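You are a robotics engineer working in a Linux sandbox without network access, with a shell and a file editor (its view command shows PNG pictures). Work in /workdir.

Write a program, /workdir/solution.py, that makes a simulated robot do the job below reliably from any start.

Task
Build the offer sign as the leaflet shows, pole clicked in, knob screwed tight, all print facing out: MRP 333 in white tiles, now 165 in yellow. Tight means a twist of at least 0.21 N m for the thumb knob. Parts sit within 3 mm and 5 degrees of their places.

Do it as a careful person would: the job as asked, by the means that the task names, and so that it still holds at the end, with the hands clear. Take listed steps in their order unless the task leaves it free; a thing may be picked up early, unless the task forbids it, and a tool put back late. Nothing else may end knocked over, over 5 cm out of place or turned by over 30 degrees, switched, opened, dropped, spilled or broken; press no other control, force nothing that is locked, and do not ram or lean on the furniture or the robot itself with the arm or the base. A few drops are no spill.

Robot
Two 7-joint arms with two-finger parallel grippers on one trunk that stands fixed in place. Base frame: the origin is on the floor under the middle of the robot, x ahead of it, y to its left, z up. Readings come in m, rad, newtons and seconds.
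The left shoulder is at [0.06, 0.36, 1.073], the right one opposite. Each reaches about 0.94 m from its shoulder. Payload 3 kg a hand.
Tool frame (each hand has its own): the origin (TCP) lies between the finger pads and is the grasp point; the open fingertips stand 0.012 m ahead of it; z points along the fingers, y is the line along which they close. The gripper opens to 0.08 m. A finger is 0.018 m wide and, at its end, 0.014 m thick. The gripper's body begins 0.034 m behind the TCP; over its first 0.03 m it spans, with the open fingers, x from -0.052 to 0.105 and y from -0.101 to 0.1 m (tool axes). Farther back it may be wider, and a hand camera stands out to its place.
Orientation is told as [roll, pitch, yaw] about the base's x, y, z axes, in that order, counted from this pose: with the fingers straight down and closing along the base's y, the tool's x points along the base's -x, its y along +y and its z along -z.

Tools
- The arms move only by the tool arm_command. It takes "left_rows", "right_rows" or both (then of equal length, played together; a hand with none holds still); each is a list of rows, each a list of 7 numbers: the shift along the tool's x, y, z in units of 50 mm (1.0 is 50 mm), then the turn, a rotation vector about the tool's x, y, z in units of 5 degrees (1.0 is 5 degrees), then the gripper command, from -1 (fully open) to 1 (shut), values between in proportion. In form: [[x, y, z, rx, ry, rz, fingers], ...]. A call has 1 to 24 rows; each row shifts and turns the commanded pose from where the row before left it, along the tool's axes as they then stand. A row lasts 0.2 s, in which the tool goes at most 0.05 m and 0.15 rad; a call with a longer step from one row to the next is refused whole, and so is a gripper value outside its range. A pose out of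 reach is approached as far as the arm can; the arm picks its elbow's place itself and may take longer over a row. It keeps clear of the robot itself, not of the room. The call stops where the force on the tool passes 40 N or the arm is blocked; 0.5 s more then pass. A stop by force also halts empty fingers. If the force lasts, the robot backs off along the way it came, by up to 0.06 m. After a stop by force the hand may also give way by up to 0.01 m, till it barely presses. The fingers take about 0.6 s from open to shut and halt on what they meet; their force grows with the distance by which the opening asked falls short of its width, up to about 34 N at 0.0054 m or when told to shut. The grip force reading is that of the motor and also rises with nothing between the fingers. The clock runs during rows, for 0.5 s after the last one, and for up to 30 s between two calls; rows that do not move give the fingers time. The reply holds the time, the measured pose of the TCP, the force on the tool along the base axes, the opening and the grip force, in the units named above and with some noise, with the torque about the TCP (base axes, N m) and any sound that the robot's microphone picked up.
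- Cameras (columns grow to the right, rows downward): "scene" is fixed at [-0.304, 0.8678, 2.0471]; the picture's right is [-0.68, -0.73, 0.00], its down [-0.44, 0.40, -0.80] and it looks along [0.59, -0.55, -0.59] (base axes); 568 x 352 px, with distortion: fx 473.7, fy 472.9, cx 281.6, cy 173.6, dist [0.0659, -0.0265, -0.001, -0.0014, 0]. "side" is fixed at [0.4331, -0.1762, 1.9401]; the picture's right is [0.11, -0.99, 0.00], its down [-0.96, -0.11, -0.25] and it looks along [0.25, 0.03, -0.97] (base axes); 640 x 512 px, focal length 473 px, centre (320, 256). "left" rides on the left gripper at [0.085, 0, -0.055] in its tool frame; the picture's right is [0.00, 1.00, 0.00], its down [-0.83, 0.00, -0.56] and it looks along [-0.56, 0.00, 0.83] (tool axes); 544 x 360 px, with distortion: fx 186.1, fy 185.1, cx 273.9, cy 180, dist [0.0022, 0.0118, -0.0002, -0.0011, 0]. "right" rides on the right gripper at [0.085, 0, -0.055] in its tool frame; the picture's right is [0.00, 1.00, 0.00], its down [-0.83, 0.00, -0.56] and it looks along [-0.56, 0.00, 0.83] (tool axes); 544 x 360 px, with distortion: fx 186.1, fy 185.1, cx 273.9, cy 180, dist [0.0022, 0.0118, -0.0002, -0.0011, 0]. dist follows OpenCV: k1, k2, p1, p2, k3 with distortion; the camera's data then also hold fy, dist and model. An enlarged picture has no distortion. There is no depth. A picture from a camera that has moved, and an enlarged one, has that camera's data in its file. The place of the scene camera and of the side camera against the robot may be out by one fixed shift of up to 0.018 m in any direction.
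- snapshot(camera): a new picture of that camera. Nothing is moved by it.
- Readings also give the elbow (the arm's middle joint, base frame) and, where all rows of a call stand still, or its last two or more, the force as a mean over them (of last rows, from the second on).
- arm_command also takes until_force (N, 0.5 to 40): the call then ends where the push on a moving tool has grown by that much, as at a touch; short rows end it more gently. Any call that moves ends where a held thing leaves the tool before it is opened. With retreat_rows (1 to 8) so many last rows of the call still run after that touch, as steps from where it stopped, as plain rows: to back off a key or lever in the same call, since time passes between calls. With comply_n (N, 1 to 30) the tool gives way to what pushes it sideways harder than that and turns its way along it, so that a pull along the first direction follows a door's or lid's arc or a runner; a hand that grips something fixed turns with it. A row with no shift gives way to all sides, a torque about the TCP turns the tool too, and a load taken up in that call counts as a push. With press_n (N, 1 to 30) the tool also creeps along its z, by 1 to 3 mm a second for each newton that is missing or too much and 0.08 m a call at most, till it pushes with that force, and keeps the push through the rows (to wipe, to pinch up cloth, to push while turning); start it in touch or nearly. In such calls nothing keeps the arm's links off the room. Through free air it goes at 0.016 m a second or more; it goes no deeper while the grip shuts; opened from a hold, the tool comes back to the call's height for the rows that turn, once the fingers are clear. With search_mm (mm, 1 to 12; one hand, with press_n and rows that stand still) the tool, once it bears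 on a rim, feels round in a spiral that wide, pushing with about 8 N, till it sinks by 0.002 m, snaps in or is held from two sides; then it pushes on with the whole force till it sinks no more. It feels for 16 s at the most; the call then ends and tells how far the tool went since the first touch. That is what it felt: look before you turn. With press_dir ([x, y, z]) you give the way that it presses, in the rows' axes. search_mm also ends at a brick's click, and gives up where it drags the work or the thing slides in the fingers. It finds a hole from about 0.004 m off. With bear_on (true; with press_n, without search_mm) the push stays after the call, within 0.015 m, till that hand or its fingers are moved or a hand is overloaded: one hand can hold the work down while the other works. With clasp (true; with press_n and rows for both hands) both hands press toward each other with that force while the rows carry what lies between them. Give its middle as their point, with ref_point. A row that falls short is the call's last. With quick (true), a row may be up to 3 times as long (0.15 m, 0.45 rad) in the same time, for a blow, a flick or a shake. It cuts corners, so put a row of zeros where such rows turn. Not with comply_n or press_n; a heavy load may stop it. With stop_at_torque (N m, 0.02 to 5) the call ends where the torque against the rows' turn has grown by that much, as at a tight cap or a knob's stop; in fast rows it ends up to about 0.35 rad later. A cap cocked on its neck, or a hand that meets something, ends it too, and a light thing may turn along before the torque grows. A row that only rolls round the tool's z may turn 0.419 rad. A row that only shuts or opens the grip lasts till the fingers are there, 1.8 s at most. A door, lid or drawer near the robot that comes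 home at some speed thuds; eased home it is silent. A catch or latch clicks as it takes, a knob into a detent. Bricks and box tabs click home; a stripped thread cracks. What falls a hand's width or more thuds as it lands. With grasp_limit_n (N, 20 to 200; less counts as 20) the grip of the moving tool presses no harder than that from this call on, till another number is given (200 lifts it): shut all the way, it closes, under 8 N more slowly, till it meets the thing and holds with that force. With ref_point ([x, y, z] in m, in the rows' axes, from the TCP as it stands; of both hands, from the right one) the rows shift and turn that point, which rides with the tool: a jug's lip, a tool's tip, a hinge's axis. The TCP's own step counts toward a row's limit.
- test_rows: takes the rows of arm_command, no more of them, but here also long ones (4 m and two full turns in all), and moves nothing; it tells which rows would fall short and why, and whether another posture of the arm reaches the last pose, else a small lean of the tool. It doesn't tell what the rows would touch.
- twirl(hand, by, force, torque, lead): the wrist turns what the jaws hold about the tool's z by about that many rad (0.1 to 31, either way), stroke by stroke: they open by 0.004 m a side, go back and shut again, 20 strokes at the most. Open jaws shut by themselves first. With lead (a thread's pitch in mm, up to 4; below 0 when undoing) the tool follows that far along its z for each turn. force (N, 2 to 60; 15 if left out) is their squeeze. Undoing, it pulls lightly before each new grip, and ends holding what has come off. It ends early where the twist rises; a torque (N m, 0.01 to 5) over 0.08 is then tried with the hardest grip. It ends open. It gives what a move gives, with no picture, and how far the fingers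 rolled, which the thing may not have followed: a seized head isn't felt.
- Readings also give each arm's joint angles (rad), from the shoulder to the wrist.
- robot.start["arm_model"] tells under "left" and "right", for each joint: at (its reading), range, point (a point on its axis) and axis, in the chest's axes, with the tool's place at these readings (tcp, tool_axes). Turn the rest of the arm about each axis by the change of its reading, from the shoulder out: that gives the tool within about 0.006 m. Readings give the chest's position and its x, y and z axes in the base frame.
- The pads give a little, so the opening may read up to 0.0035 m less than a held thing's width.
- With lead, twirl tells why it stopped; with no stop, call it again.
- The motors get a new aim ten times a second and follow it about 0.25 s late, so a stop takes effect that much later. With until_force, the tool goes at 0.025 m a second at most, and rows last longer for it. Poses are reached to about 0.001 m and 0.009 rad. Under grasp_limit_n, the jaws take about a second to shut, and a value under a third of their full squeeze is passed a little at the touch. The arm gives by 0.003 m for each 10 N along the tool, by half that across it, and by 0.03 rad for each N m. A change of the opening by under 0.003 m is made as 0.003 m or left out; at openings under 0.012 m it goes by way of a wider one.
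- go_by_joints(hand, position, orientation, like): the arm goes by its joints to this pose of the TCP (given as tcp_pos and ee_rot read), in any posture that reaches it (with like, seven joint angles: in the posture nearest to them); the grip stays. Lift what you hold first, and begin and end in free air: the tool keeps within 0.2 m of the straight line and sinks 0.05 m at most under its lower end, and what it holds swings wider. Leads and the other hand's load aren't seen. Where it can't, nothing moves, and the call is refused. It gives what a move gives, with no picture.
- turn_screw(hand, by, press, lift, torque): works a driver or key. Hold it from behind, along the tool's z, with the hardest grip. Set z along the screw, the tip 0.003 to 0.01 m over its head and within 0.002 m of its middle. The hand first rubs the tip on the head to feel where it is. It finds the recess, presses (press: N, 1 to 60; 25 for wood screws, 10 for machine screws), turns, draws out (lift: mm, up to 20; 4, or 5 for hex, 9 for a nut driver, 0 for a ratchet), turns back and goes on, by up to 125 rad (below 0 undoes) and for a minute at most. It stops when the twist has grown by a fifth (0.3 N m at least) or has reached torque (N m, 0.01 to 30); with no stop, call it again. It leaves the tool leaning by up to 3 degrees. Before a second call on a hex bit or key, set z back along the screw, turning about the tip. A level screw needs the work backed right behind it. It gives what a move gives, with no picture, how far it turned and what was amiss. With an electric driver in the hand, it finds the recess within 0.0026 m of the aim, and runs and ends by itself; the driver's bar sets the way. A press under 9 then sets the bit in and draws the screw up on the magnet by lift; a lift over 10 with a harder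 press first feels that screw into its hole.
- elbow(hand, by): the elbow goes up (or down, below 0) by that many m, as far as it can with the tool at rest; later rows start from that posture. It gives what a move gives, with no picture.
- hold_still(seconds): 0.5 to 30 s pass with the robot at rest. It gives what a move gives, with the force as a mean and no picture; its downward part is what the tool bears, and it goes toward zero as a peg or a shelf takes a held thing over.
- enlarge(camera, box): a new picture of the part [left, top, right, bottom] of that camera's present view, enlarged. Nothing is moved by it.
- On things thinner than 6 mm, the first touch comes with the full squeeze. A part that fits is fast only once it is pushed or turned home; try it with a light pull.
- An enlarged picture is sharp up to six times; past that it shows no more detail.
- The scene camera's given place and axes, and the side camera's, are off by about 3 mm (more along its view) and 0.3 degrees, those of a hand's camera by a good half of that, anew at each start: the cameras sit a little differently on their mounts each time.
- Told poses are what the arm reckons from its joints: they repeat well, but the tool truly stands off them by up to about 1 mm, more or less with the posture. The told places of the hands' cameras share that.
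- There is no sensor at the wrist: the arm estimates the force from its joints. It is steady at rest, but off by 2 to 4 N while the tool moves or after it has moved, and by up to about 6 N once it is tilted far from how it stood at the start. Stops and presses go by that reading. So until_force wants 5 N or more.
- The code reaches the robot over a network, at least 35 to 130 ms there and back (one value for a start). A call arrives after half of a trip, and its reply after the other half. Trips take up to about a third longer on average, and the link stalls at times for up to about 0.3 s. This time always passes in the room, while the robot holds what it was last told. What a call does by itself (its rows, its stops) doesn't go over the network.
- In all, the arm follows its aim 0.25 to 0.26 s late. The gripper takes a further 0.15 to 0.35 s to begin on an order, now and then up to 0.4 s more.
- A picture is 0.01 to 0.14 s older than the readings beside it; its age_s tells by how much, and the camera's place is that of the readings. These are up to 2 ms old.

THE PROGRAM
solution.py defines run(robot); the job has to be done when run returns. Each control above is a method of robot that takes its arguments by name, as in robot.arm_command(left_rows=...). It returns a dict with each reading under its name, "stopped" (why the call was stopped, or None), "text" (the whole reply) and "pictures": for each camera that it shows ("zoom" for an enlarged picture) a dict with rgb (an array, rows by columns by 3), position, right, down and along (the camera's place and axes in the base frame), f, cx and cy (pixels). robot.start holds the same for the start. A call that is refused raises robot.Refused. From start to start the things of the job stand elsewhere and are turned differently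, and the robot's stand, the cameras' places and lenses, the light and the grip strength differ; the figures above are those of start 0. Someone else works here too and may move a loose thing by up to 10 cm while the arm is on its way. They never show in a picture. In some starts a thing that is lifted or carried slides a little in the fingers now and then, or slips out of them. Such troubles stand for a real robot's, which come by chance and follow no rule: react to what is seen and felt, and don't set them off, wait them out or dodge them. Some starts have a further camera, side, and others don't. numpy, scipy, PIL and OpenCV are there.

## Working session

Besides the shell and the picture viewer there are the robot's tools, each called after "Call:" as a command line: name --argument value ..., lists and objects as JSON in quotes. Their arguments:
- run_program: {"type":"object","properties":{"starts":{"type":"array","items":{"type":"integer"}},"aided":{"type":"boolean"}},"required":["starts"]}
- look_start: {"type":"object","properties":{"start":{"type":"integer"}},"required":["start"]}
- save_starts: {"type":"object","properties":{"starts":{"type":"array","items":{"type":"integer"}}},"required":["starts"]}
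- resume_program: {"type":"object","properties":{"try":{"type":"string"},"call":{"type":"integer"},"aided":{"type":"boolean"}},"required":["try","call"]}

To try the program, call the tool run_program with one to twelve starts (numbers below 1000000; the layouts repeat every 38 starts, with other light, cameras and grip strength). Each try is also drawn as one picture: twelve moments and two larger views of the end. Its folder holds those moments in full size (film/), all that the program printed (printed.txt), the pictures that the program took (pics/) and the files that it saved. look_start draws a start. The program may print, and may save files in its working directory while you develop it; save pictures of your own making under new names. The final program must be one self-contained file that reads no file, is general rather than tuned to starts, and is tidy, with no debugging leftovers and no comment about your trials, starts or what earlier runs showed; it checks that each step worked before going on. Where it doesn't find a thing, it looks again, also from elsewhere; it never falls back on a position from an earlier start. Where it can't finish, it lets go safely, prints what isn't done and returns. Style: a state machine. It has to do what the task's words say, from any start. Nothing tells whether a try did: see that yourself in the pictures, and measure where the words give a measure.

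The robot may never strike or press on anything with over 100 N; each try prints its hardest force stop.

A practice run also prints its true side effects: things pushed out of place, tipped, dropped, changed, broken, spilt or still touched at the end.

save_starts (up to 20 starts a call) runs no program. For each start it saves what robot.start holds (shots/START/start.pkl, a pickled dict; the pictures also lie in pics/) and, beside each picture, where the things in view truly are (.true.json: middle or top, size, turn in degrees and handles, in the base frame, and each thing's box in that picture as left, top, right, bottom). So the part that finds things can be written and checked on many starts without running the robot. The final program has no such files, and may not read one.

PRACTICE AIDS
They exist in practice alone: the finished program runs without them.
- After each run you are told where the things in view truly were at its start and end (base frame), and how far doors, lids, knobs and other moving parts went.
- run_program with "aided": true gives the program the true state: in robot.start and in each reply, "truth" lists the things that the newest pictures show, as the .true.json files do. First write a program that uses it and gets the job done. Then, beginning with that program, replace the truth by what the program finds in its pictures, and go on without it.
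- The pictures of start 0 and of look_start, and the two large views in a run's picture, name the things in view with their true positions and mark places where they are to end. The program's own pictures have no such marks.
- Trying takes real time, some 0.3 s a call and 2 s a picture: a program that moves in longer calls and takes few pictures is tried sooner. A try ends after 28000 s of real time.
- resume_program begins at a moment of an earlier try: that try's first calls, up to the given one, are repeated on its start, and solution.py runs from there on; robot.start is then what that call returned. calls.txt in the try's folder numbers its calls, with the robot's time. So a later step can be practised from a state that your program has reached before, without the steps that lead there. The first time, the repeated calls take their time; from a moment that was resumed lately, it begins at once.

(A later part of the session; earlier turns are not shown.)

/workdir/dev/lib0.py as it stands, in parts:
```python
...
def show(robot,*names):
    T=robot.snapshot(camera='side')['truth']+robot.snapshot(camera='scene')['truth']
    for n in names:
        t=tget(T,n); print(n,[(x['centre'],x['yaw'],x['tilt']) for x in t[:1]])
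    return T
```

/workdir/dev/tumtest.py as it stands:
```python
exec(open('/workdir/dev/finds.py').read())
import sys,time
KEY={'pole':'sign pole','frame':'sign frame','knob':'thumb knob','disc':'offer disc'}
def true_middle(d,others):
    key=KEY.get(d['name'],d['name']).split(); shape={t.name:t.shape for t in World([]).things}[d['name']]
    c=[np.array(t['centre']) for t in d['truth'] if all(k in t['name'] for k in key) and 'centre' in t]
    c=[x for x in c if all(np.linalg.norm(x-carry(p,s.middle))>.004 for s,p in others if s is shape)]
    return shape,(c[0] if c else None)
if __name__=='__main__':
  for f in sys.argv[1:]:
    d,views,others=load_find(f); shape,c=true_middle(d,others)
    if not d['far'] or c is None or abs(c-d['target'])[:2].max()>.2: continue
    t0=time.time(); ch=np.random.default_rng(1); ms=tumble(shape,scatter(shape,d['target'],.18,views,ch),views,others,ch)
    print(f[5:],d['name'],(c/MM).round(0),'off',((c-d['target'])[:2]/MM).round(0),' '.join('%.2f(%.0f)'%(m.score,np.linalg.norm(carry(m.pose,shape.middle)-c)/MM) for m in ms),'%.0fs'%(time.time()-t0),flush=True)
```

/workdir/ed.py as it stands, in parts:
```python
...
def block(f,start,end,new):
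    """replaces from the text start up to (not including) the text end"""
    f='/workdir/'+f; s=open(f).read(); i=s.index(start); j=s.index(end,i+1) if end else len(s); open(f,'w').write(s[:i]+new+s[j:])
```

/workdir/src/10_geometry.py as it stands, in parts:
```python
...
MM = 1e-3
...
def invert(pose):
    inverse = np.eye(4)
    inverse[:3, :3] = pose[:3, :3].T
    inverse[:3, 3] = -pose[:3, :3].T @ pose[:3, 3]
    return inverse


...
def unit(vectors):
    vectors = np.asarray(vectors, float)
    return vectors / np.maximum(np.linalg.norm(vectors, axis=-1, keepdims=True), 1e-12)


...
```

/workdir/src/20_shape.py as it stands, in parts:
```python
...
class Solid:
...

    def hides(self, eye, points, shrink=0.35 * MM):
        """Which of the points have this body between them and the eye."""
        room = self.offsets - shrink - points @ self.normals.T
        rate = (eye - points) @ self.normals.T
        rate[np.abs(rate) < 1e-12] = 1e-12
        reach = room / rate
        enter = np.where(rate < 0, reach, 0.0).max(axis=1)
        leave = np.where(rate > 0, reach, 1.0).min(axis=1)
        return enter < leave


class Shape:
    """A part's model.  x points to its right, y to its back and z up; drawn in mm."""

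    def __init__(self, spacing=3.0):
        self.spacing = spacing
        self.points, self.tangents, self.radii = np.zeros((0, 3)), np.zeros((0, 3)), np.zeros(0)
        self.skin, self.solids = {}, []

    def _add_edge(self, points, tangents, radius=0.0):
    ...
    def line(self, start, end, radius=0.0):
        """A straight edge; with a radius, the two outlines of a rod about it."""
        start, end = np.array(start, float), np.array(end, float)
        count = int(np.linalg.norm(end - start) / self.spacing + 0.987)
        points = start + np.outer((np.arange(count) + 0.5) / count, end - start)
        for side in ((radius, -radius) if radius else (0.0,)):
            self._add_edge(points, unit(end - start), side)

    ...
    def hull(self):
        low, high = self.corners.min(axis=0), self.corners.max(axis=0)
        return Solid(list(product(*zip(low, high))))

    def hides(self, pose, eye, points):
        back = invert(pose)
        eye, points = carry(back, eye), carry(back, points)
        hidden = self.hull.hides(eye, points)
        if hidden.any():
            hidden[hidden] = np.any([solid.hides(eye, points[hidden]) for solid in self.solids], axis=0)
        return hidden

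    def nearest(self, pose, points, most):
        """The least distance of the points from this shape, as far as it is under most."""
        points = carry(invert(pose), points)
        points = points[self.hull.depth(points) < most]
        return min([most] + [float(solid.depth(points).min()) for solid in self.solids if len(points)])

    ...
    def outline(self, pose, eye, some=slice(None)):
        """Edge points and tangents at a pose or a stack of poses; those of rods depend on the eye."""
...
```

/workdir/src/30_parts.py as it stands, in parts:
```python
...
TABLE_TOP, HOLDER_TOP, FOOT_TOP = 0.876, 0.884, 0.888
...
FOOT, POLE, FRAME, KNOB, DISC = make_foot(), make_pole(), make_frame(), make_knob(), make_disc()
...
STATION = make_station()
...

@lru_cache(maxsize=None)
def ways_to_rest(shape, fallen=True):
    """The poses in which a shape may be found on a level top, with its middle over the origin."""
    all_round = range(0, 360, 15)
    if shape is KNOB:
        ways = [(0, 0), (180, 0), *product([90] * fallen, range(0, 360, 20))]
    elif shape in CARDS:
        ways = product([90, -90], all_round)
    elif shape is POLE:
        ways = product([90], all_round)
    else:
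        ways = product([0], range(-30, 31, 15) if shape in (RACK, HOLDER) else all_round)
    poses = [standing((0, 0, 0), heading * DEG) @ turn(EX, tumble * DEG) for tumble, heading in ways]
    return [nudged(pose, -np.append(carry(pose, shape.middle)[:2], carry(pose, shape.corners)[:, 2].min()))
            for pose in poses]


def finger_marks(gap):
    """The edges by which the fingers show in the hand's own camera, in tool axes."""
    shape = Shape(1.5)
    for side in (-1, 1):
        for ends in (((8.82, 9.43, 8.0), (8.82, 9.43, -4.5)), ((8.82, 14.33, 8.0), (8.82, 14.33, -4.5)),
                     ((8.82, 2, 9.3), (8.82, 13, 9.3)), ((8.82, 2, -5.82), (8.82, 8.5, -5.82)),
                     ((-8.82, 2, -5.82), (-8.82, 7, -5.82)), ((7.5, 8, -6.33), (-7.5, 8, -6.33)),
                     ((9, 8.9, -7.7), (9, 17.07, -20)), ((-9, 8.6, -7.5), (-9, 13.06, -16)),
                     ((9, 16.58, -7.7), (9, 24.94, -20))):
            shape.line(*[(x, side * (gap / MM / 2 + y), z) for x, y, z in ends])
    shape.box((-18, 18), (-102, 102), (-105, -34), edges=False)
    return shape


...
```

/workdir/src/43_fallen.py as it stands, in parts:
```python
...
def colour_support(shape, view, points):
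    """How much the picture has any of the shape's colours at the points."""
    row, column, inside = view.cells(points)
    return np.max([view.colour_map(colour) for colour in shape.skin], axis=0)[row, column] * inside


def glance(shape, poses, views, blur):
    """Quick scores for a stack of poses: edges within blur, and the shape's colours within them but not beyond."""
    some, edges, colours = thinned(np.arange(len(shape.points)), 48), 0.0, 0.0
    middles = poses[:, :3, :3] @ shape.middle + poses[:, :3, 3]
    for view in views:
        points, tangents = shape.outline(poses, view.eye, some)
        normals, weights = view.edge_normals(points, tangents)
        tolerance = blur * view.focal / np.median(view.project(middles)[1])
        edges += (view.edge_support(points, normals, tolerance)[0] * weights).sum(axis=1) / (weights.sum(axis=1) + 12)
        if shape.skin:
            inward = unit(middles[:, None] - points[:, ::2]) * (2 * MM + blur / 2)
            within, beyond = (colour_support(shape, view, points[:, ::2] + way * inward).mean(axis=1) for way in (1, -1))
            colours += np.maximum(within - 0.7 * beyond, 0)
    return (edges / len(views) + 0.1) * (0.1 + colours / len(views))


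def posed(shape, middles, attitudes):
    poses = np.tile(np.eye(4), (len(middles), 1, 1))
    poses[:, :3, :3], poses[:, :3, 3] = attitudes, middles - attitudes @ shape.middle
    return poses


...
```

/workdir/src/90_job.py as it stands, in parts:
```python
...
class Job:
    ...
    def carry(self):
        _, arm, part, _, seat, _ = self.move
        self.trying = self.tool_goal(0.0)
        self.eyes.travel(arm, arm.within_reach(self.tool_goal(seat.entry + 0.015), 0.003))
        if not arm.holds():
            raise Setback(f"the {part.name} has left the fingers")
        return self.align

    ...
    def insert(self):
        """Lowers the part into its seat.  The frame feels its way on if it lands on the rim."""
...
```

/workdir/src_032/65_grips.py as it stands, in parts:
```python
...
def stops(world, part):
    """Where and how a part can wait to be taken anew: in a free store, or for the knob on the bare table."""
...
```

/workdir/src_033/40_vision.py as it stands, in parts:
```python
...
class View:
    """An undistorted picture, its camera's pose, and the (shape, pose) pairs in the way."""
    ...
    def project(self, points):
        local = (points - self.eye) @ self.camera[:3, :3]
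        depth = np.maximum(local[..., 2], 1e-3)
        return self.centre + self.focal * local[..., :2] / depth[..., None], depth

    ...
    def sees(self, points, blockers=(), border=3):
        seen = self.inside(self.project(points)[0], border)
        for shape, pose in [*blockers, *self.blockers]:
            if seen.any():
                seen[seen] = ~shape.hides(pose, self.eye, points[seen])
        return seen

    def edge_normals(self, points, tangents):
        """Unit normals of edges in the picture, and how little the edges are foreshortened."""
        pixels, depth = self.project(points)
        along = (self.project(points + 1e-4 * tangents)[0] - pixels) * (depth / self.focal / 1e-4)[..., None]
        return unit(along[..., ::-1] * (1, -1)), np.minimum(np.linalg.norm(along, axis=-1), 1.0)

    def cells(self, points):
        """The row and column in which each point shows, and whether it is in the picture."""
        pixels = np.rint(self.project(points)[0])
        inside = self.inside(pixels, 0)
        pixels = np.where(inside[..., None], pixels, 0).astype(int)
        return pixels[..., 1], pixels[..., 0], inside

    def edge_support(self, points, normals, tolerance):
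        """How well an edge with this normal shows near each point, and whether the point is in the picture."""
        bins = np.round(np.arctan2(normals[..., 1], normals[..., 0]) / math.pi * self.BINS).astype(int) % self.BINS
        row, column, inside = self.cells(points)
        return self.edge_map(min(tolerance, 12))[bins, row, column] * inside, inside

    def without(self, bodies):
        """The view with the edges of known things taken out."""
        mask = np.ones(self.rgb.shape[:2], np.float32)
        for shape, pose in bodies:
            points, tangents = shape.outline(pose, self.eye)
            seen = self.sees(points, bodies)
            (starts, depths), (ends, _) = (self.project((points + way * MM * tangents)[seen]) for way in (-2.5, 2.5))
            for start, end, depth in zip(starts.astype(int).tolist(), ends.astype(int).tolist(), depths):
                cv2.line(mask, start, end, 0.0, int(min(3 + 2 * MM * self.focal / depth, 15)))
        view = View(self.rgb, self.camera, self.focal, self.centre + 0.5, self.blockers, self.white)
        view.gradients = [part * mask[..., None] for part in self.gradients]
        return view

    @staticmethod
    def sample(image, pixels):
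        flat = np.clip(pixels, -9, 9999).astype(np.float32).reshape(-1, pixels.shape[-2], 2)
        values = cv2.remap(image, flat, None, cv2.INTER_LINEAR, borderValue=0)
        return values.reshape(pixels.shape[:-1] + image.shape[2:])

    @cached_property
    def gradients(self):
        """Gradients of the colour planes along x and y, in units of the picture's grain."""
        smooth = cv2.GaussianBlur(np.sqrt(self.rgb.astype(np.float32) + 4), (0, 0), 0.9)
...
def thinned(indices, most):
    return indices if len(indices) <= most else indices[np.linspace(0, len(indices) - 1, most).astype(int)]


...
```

View /workdir/v/a.png

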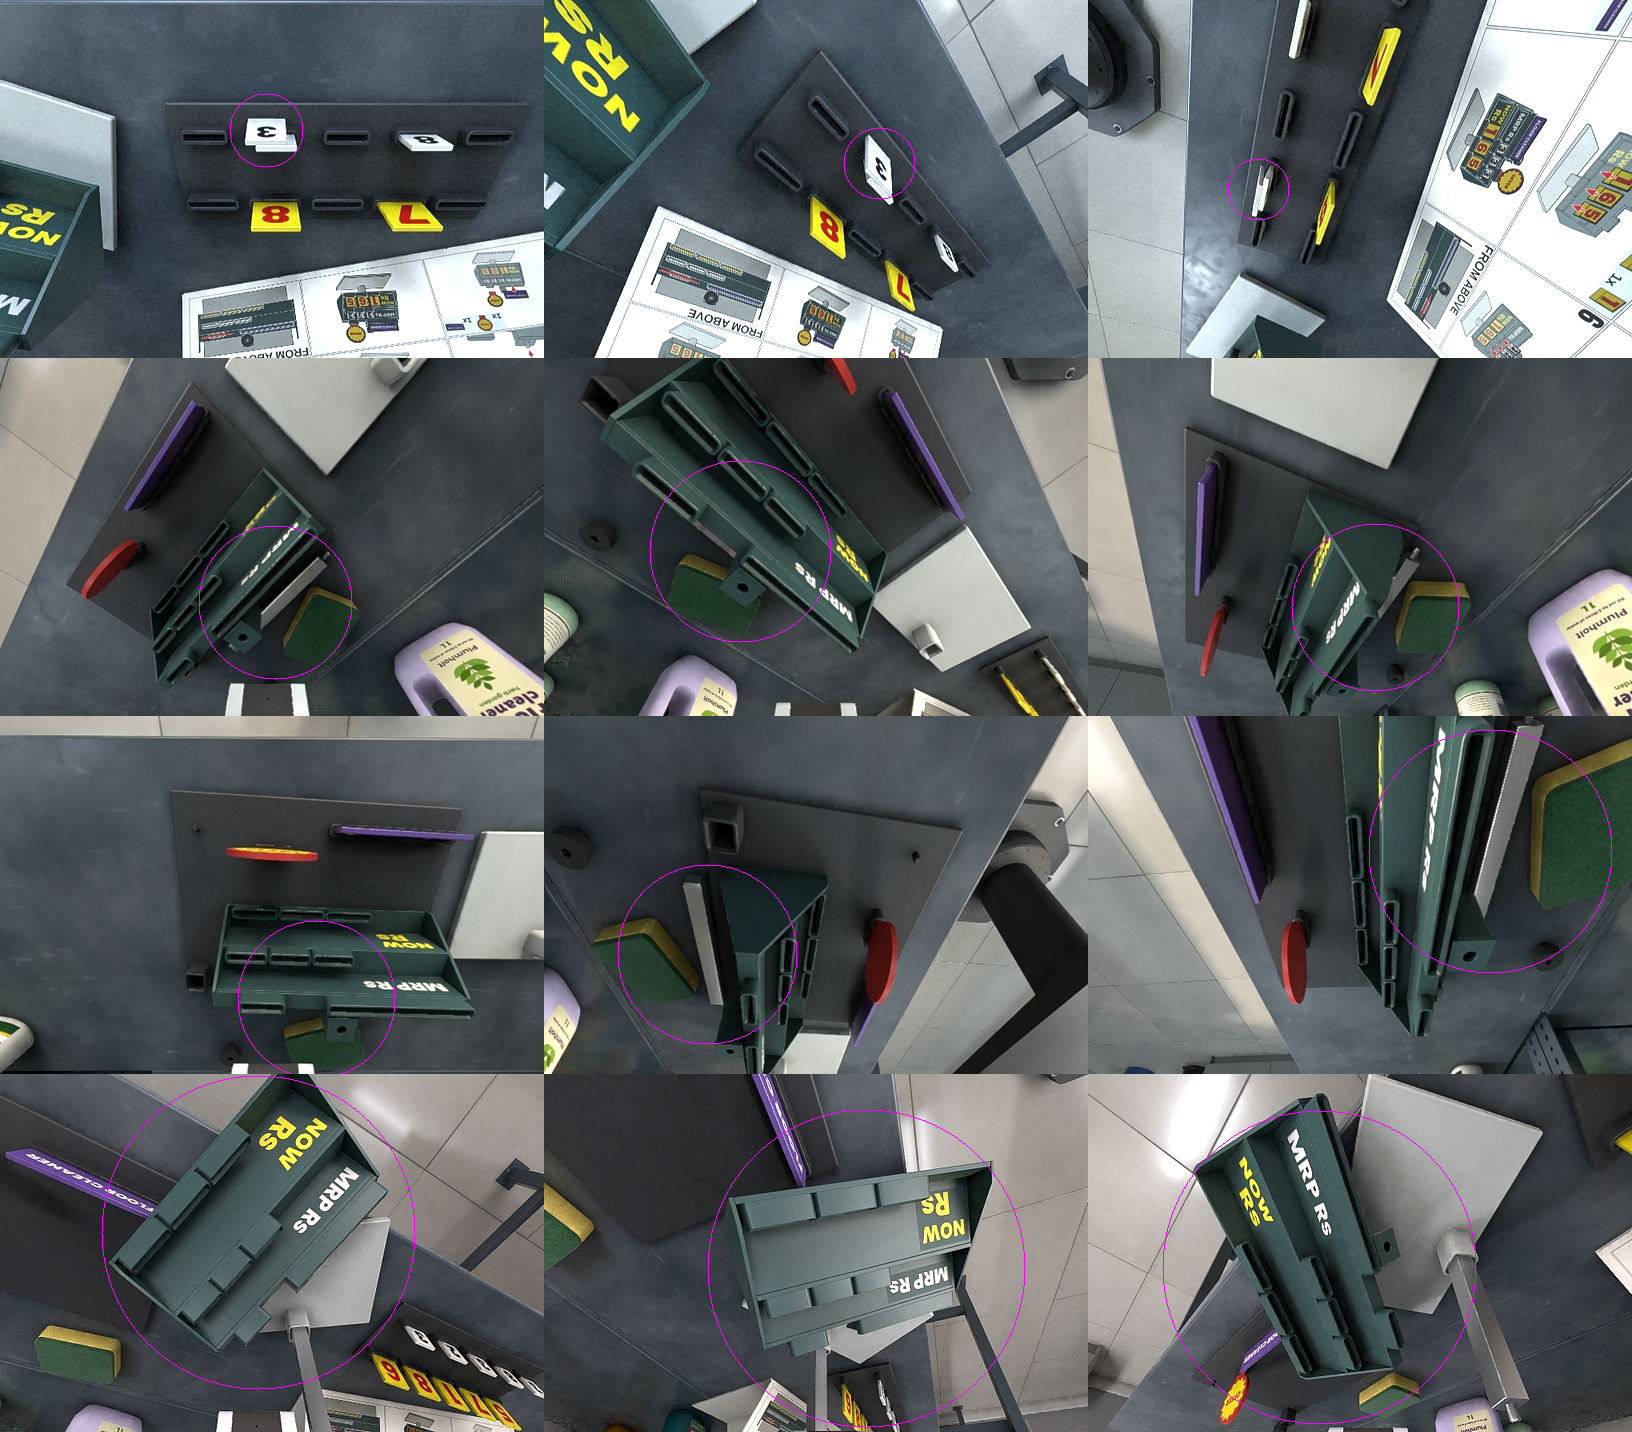

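```bash
cd /workdir; python3 - <<'E'
from ed import *
S='src/20_shape.py'
block(S,'    def hides(self, eye, points, shrink','class Shape','''    def cover(self, eye, points, shrink=0.35 * MM):
        """At what share of the way from each point to the eye this body is left; 0 where it is not in the way."""
        room = self.offsets - shrink - points @ self.normals.T
        rate = (eye - points) @ self.normals.T
        rate[np.abs(rate) < 1e-12] = 1e-12
        reach = room / rate
        enter = np.where(rate < 0, reach, 0.0).max(axis=1)
        leave = np.where(rate > 0, reach, 1.0).min(axis=1)
        return np.where(enter < leave, leave, 0.0)


''')
block(S,'    def hides(self, pose, eye','    def nearest(','''    def cover(self, pose, eye, points):
        """Like a Solid's cover.  There may be an eye for each point."""
        back = invert(pose)
        eye, points = np.broadcast_arrays(carry(back, eye), carry(back, points))
        shares = self.hull.cover(eye, points)
        some = shares > 0
        if some.any():
            shares[some] = np.max([solid.cover(eye[some], points[some]) for solid in self.solids], axis=0)
        return shares

    def hides(self, pose, eye, points):
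        return self.cover(pose, eye, points) > 0

''')
V='src/40_vision.py'
block(V,'    def without(','    @staticmethod','''    def without(self, bodies):
        """The view with the known things' edges and the scenery taken out, and the depths at which they show."""
        height, width = self.rgb.shape[:2]
        grid = np.dstack(np.meshgrid(np.arange(1.5, width + 1, 4), np.arange(1.5, height + 1, 4)))
        ends = carry(self.camera, np.insert((grid.reshape(-1, 2) - self.centre) / self.focal, 2, 1.0, axis=1))
        covers = {shape: 0.0 for shape, _ in [*bodies, *self.blockers]}
        for shape, pose in [*bodies, *self.blockers]:
            covers[shape] = np.maximum(covers[shape], shape.cover(pose, self.eye, ends))
        scenery = (covers[STATION] > 0) & (ends[:, 2] + covers[STATION] * (self.eye[2] - ends[:, 2]) > TABLE_TOP + 2 * MM)
        depths, mask = (np.kron(table.reshape(grid.shape[:2]), np.ones((4, 4)))[:height, :width].astype(np.float32)
                        for table in (1 - np.max(list(covers.values()), axis=0), ~scenery))
        view = View(np.uint8(self.rgb * mask[..., None]), self.camera, self.focal, self.centre + 0.5, self.blockers, self.white)
        for shape, pose in bodies:
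            points, tangents = shape.outline(pose, self.eye)
            seen = self.sees(points, bodies)
            (starts, spans), (stops, _) = (self.project((points + way * MM * tangents)[seen]) for way in (-2.5, 2.5))
            for start, stop, span in zip(starts.astype(int).tolist(), stops.astype(int).tolist(), spans):
                cv2.line(mask, start, stop, 0.0, int(min(3 + 2 * MM * self.focal / span, 15)))
        view.gradients, view.depths = [part * mask[..., None] for part in self.gradients], depths
        return view

''')
F='src/43_fallen.py'
block(F,'def glance(','def posed(','''@lru_cache(maxsize=None)
def aspects(shape):
    """Some of a shape's edge points, ways to look at it, and for each way the points that it does not hide itself."""
    some = thinned(np.arange(len(shape.points)), 160 if shape is FRAME else 60)
    ways = unit(np.random.default_rng(0).normal(size=(400, 3)))
    eyes = shape.middle + 0.35 * ways
    return some, ways, np.array([~shape.hides(np.eye(4), eye, shape.outline(np.eye(4), eye, some)[0]) for eye in eyes])


def glance(shape, poses, views, blur):
    """Quick scores for a stack of poses: edges within blur, and the shape's colours within them but not beyond."""
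    (some, ways, bare), edges, colours, count = aspects(shape), 0.0, 0.0, 0.0
    middles = poses[:, :3, :3] @ shape.middle + poses[:, :3, 3]
    for view in views:
        points, tangents = shape.outline(poses, view.eye, some)
        normals, weights = view.edge_normals(points, tangents)
        row, column, inside = view.cells(points)
        weights *= bare[np.argmax(((view.eye - middles)[:, None] @ poses[:, :3, :3])[:, 0] @ ways.T, axis=1)]
        shown = inside & (view.project(points)[1] < view.depths[row, column] + 5 * MM + blur)
        tolerance = blur * view.focal / np.median(view.project(middles)[1])
        edges += (view.edge_support(points, normals, tolerance)[0] * weights * shown).sum(axis=1)
        count += (weights * (0.3 + 0.7 * shown)).sum(axis=1) + len(some) / 6
        if shape.skin:
            inward = unit(middles[:, None] - points[:, ::3]) * (2 * MM + blur / 2)
            within, beyond = (colour_support(shape, view, points[:, ::3] + way * inward).mean(axis=1) for way in (1, -1))
            colours += np.maximum(within - 0.7 * beyond, 0)
    return (edges / count + 0.1) * (0.1 + colours / len(views))


''')
E
grep -n "\.hides(" src/*.py | grep -v "shape.hides\|self.hides"; (python3 dev/tumtest.py runs/033_start{0,6,7,8,11,19,21,24}/tum0[1-4].pkl > v/t1.txt 2>&1 &) ; timeout 550 python3 dev/tumtest.py runs/033_start{13,1,2,20}/tum0[1-9].pkl; sleep 20; cat v/t1.txt
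```

```text
033_start13/tum06.pkl white tile [695. 171. 905.] off [-75.  -4.] 0.42(141) 0.36(90) 0.33(143) 0.31(144) 0.26(92) 0.18(94) 19s
033_start13/tum08.pkl white tile [695. 171. 905.] off [-174.    2.] 0.39(3) 0.18(9) 0.27(4) 0.19(9) 0.18(5) 0.19(3) 19s
033_start1/tum01.pkl pole [ 829. -287.  884.] off [ 60. -53.] 0.22(146) 0.18(141) 0.18(138) 25s
033_start1/tum03.pkl pole [ 829. -287.  884.] off [110.  58.] 0.28(119) 0.28(119) 0.24(115) 0.22(114) 0.23(110) 0.22(111) 17s
033_start2/tum01.pkl pole [767. -63. 892.] off [ -1. -65.] 0.46(2) 0.46(2) 18s
033_start2/tum03.pkl pole [ 684. -523.  884.] off [-0.  1.] 0.61(2) 0.61(2) 0.61(2) 0.60(2) 0.35(4) 0.31(10) 13s
033_start2/tum05.pkl frame [669. -17. 917.] off [-42. -10.] 0.36(1) 0.27(3) 0.26(5) 0.25(4) 0.22(7) 0.21(9) 33s
033_start2/tum06.pkl frame [669. -17. 917.] off [-102.  -33.] 0.42(1) 0.41(1) 0.42(1) 0.41(1) 0.41(1) 0.41(1) 36s
033_start0/tum01.pkl pole [ 978. -488.  884.] off [138. -30.] 0.61(2) 0.57(1) 21s
033_start0/tum03.pkl pole [ 978. -488.  884.] off [-1. -1.] 0.56(2) 22s
033_start6/tum01.pkl yellow tile [669. 373. 904.] off [-15. 149.] 0.53(1) 0.52(1) 0.41(7) 0.42(7) 0.40(6) 0.39(6) 21s
033_start6/tum03.pkl yellow tile [669. 373. 904.] off [-0. -1.] 0.62(0) 0.62(0) 0.62(1) 14s
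033_start7/tum01.pkl yellow tile [636. 334. 901.] off [-22.  -1.] 0.38(2) 0.38(2) 0.41(3) 15s
033_start7/tum03.pkl yellow tile [576. 588. 878.] off [-12.  49.] 0.68(2) 0.68(2) 0.68(2) 0.68(2) 15s
033_start8/tum01.pkl frame [ 710. -251.  944.] off [ 64. -63.] 0.34(1) 0.34(1) 0.34(1) 0.34(1) 0.34(1) 0.34(1) 33s
033_start8/tum03.pkl pole [719.  -3. 979.] off [-0. -1.] 0.17(188) 0.16(193) 0.17(190) 13s
033_start11/tum01.pkl frame [ 782. -359.  944.] off [ 16. -44.] 0.32(1) 0.32(2) 0.32(2) 0.28(1) 32s
033_start11/tum03.pkl pole [ 746. -113.  979.] off [-0.  1.] 0.12(195) 0.12(209) 0.12(182) 0.10(214) 0.09(213) 0.09(207) 13s
033_start21/tum04.pkl frame [ 680.  -76. 1003.] off [60.  8.] 0.14(28) 0.11(43) 0.12(41) 0.12(42) 0.12(35) 0.12(45) 23s
033_start24/tum01.pkl frame [ 678. -210.  944.] off [14. -9.] 0.43(1) 0.43(2) 0.43(1) 0.43(1) 0.42(2) 0.42(2) 25s
033_start24/tum07.pkl white tile [501. 360. 878.] off [-120.   85.] 0.48(4) 0.49(5) 0.48(5) 0.47(5) 0.55(1) 0.47(4) 15s
```

```bash
cd /workdir && wc -l src/*.py dev/*.py && ls runs | tail -20
```

```text
    12 src/00_head.py
    99 src/10_geometry.py
   173 src/20_shape.py
   220 src/30_parts.py
   335 src/40_vision.py
   151 src/43_fallen.py
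    44 src/45_digits.py
   278 src/50_arm.py
   259 src/60_world.py
    97 src/65_grips.py
   193 src/67_plans.py
   304 src/70_eyes.py
   441 src/90_job.py
    37 dev/core.py
    35 dev/dbg.py
    18 dev/digits.py
    25 dev/drops.py
    22 dev/e1.py
    14 dev/e10.py
    47 dev/e11.py
    11 dev/e12.py
    35 dev/e2.py
    23 dev/e20.py
    28 dev/e3.py
    57 dev/e4.py
    35 dev/e5.py
    10 dev/e6.py
    24 dev/e7.py
    22 dev/e8.py
    61 dev/e9.py
     6 dev/far.py
     6 dev/finds.py
    40 dev/fitfinger.py
    39 dev/fitframe.py
    76 dev/fitmodels.py
    20 dev/fk.py
    15 dev/geo.py
    71 dev/lib0.py
    11 dev/names.py
    21 dev/plan38.py
     9 dev/refind.py
    13 dev/scores.py
    10 dev/state.py
     5 dev/stop_plan.py
    31 dev/survey11.py
    12 dev/t1.py
     8 dev/t2.py
   132 dev/trace.py
    11 dev/truthworld.py
    15 dev/tum0.py
    10 dev/tumshow.py
    14 dev/tumtest.py
    26 dev/why.py
  3711 total
032_start49
032_start50
032_start54
032_start56
032_start57
032_start61
032_start66
032_start69
033_start0
033_start1
033_start11
033_start13
033_start19
033_start2
033_start20
033_start21
033_start24
033_start6
033_start7
033_start8
```

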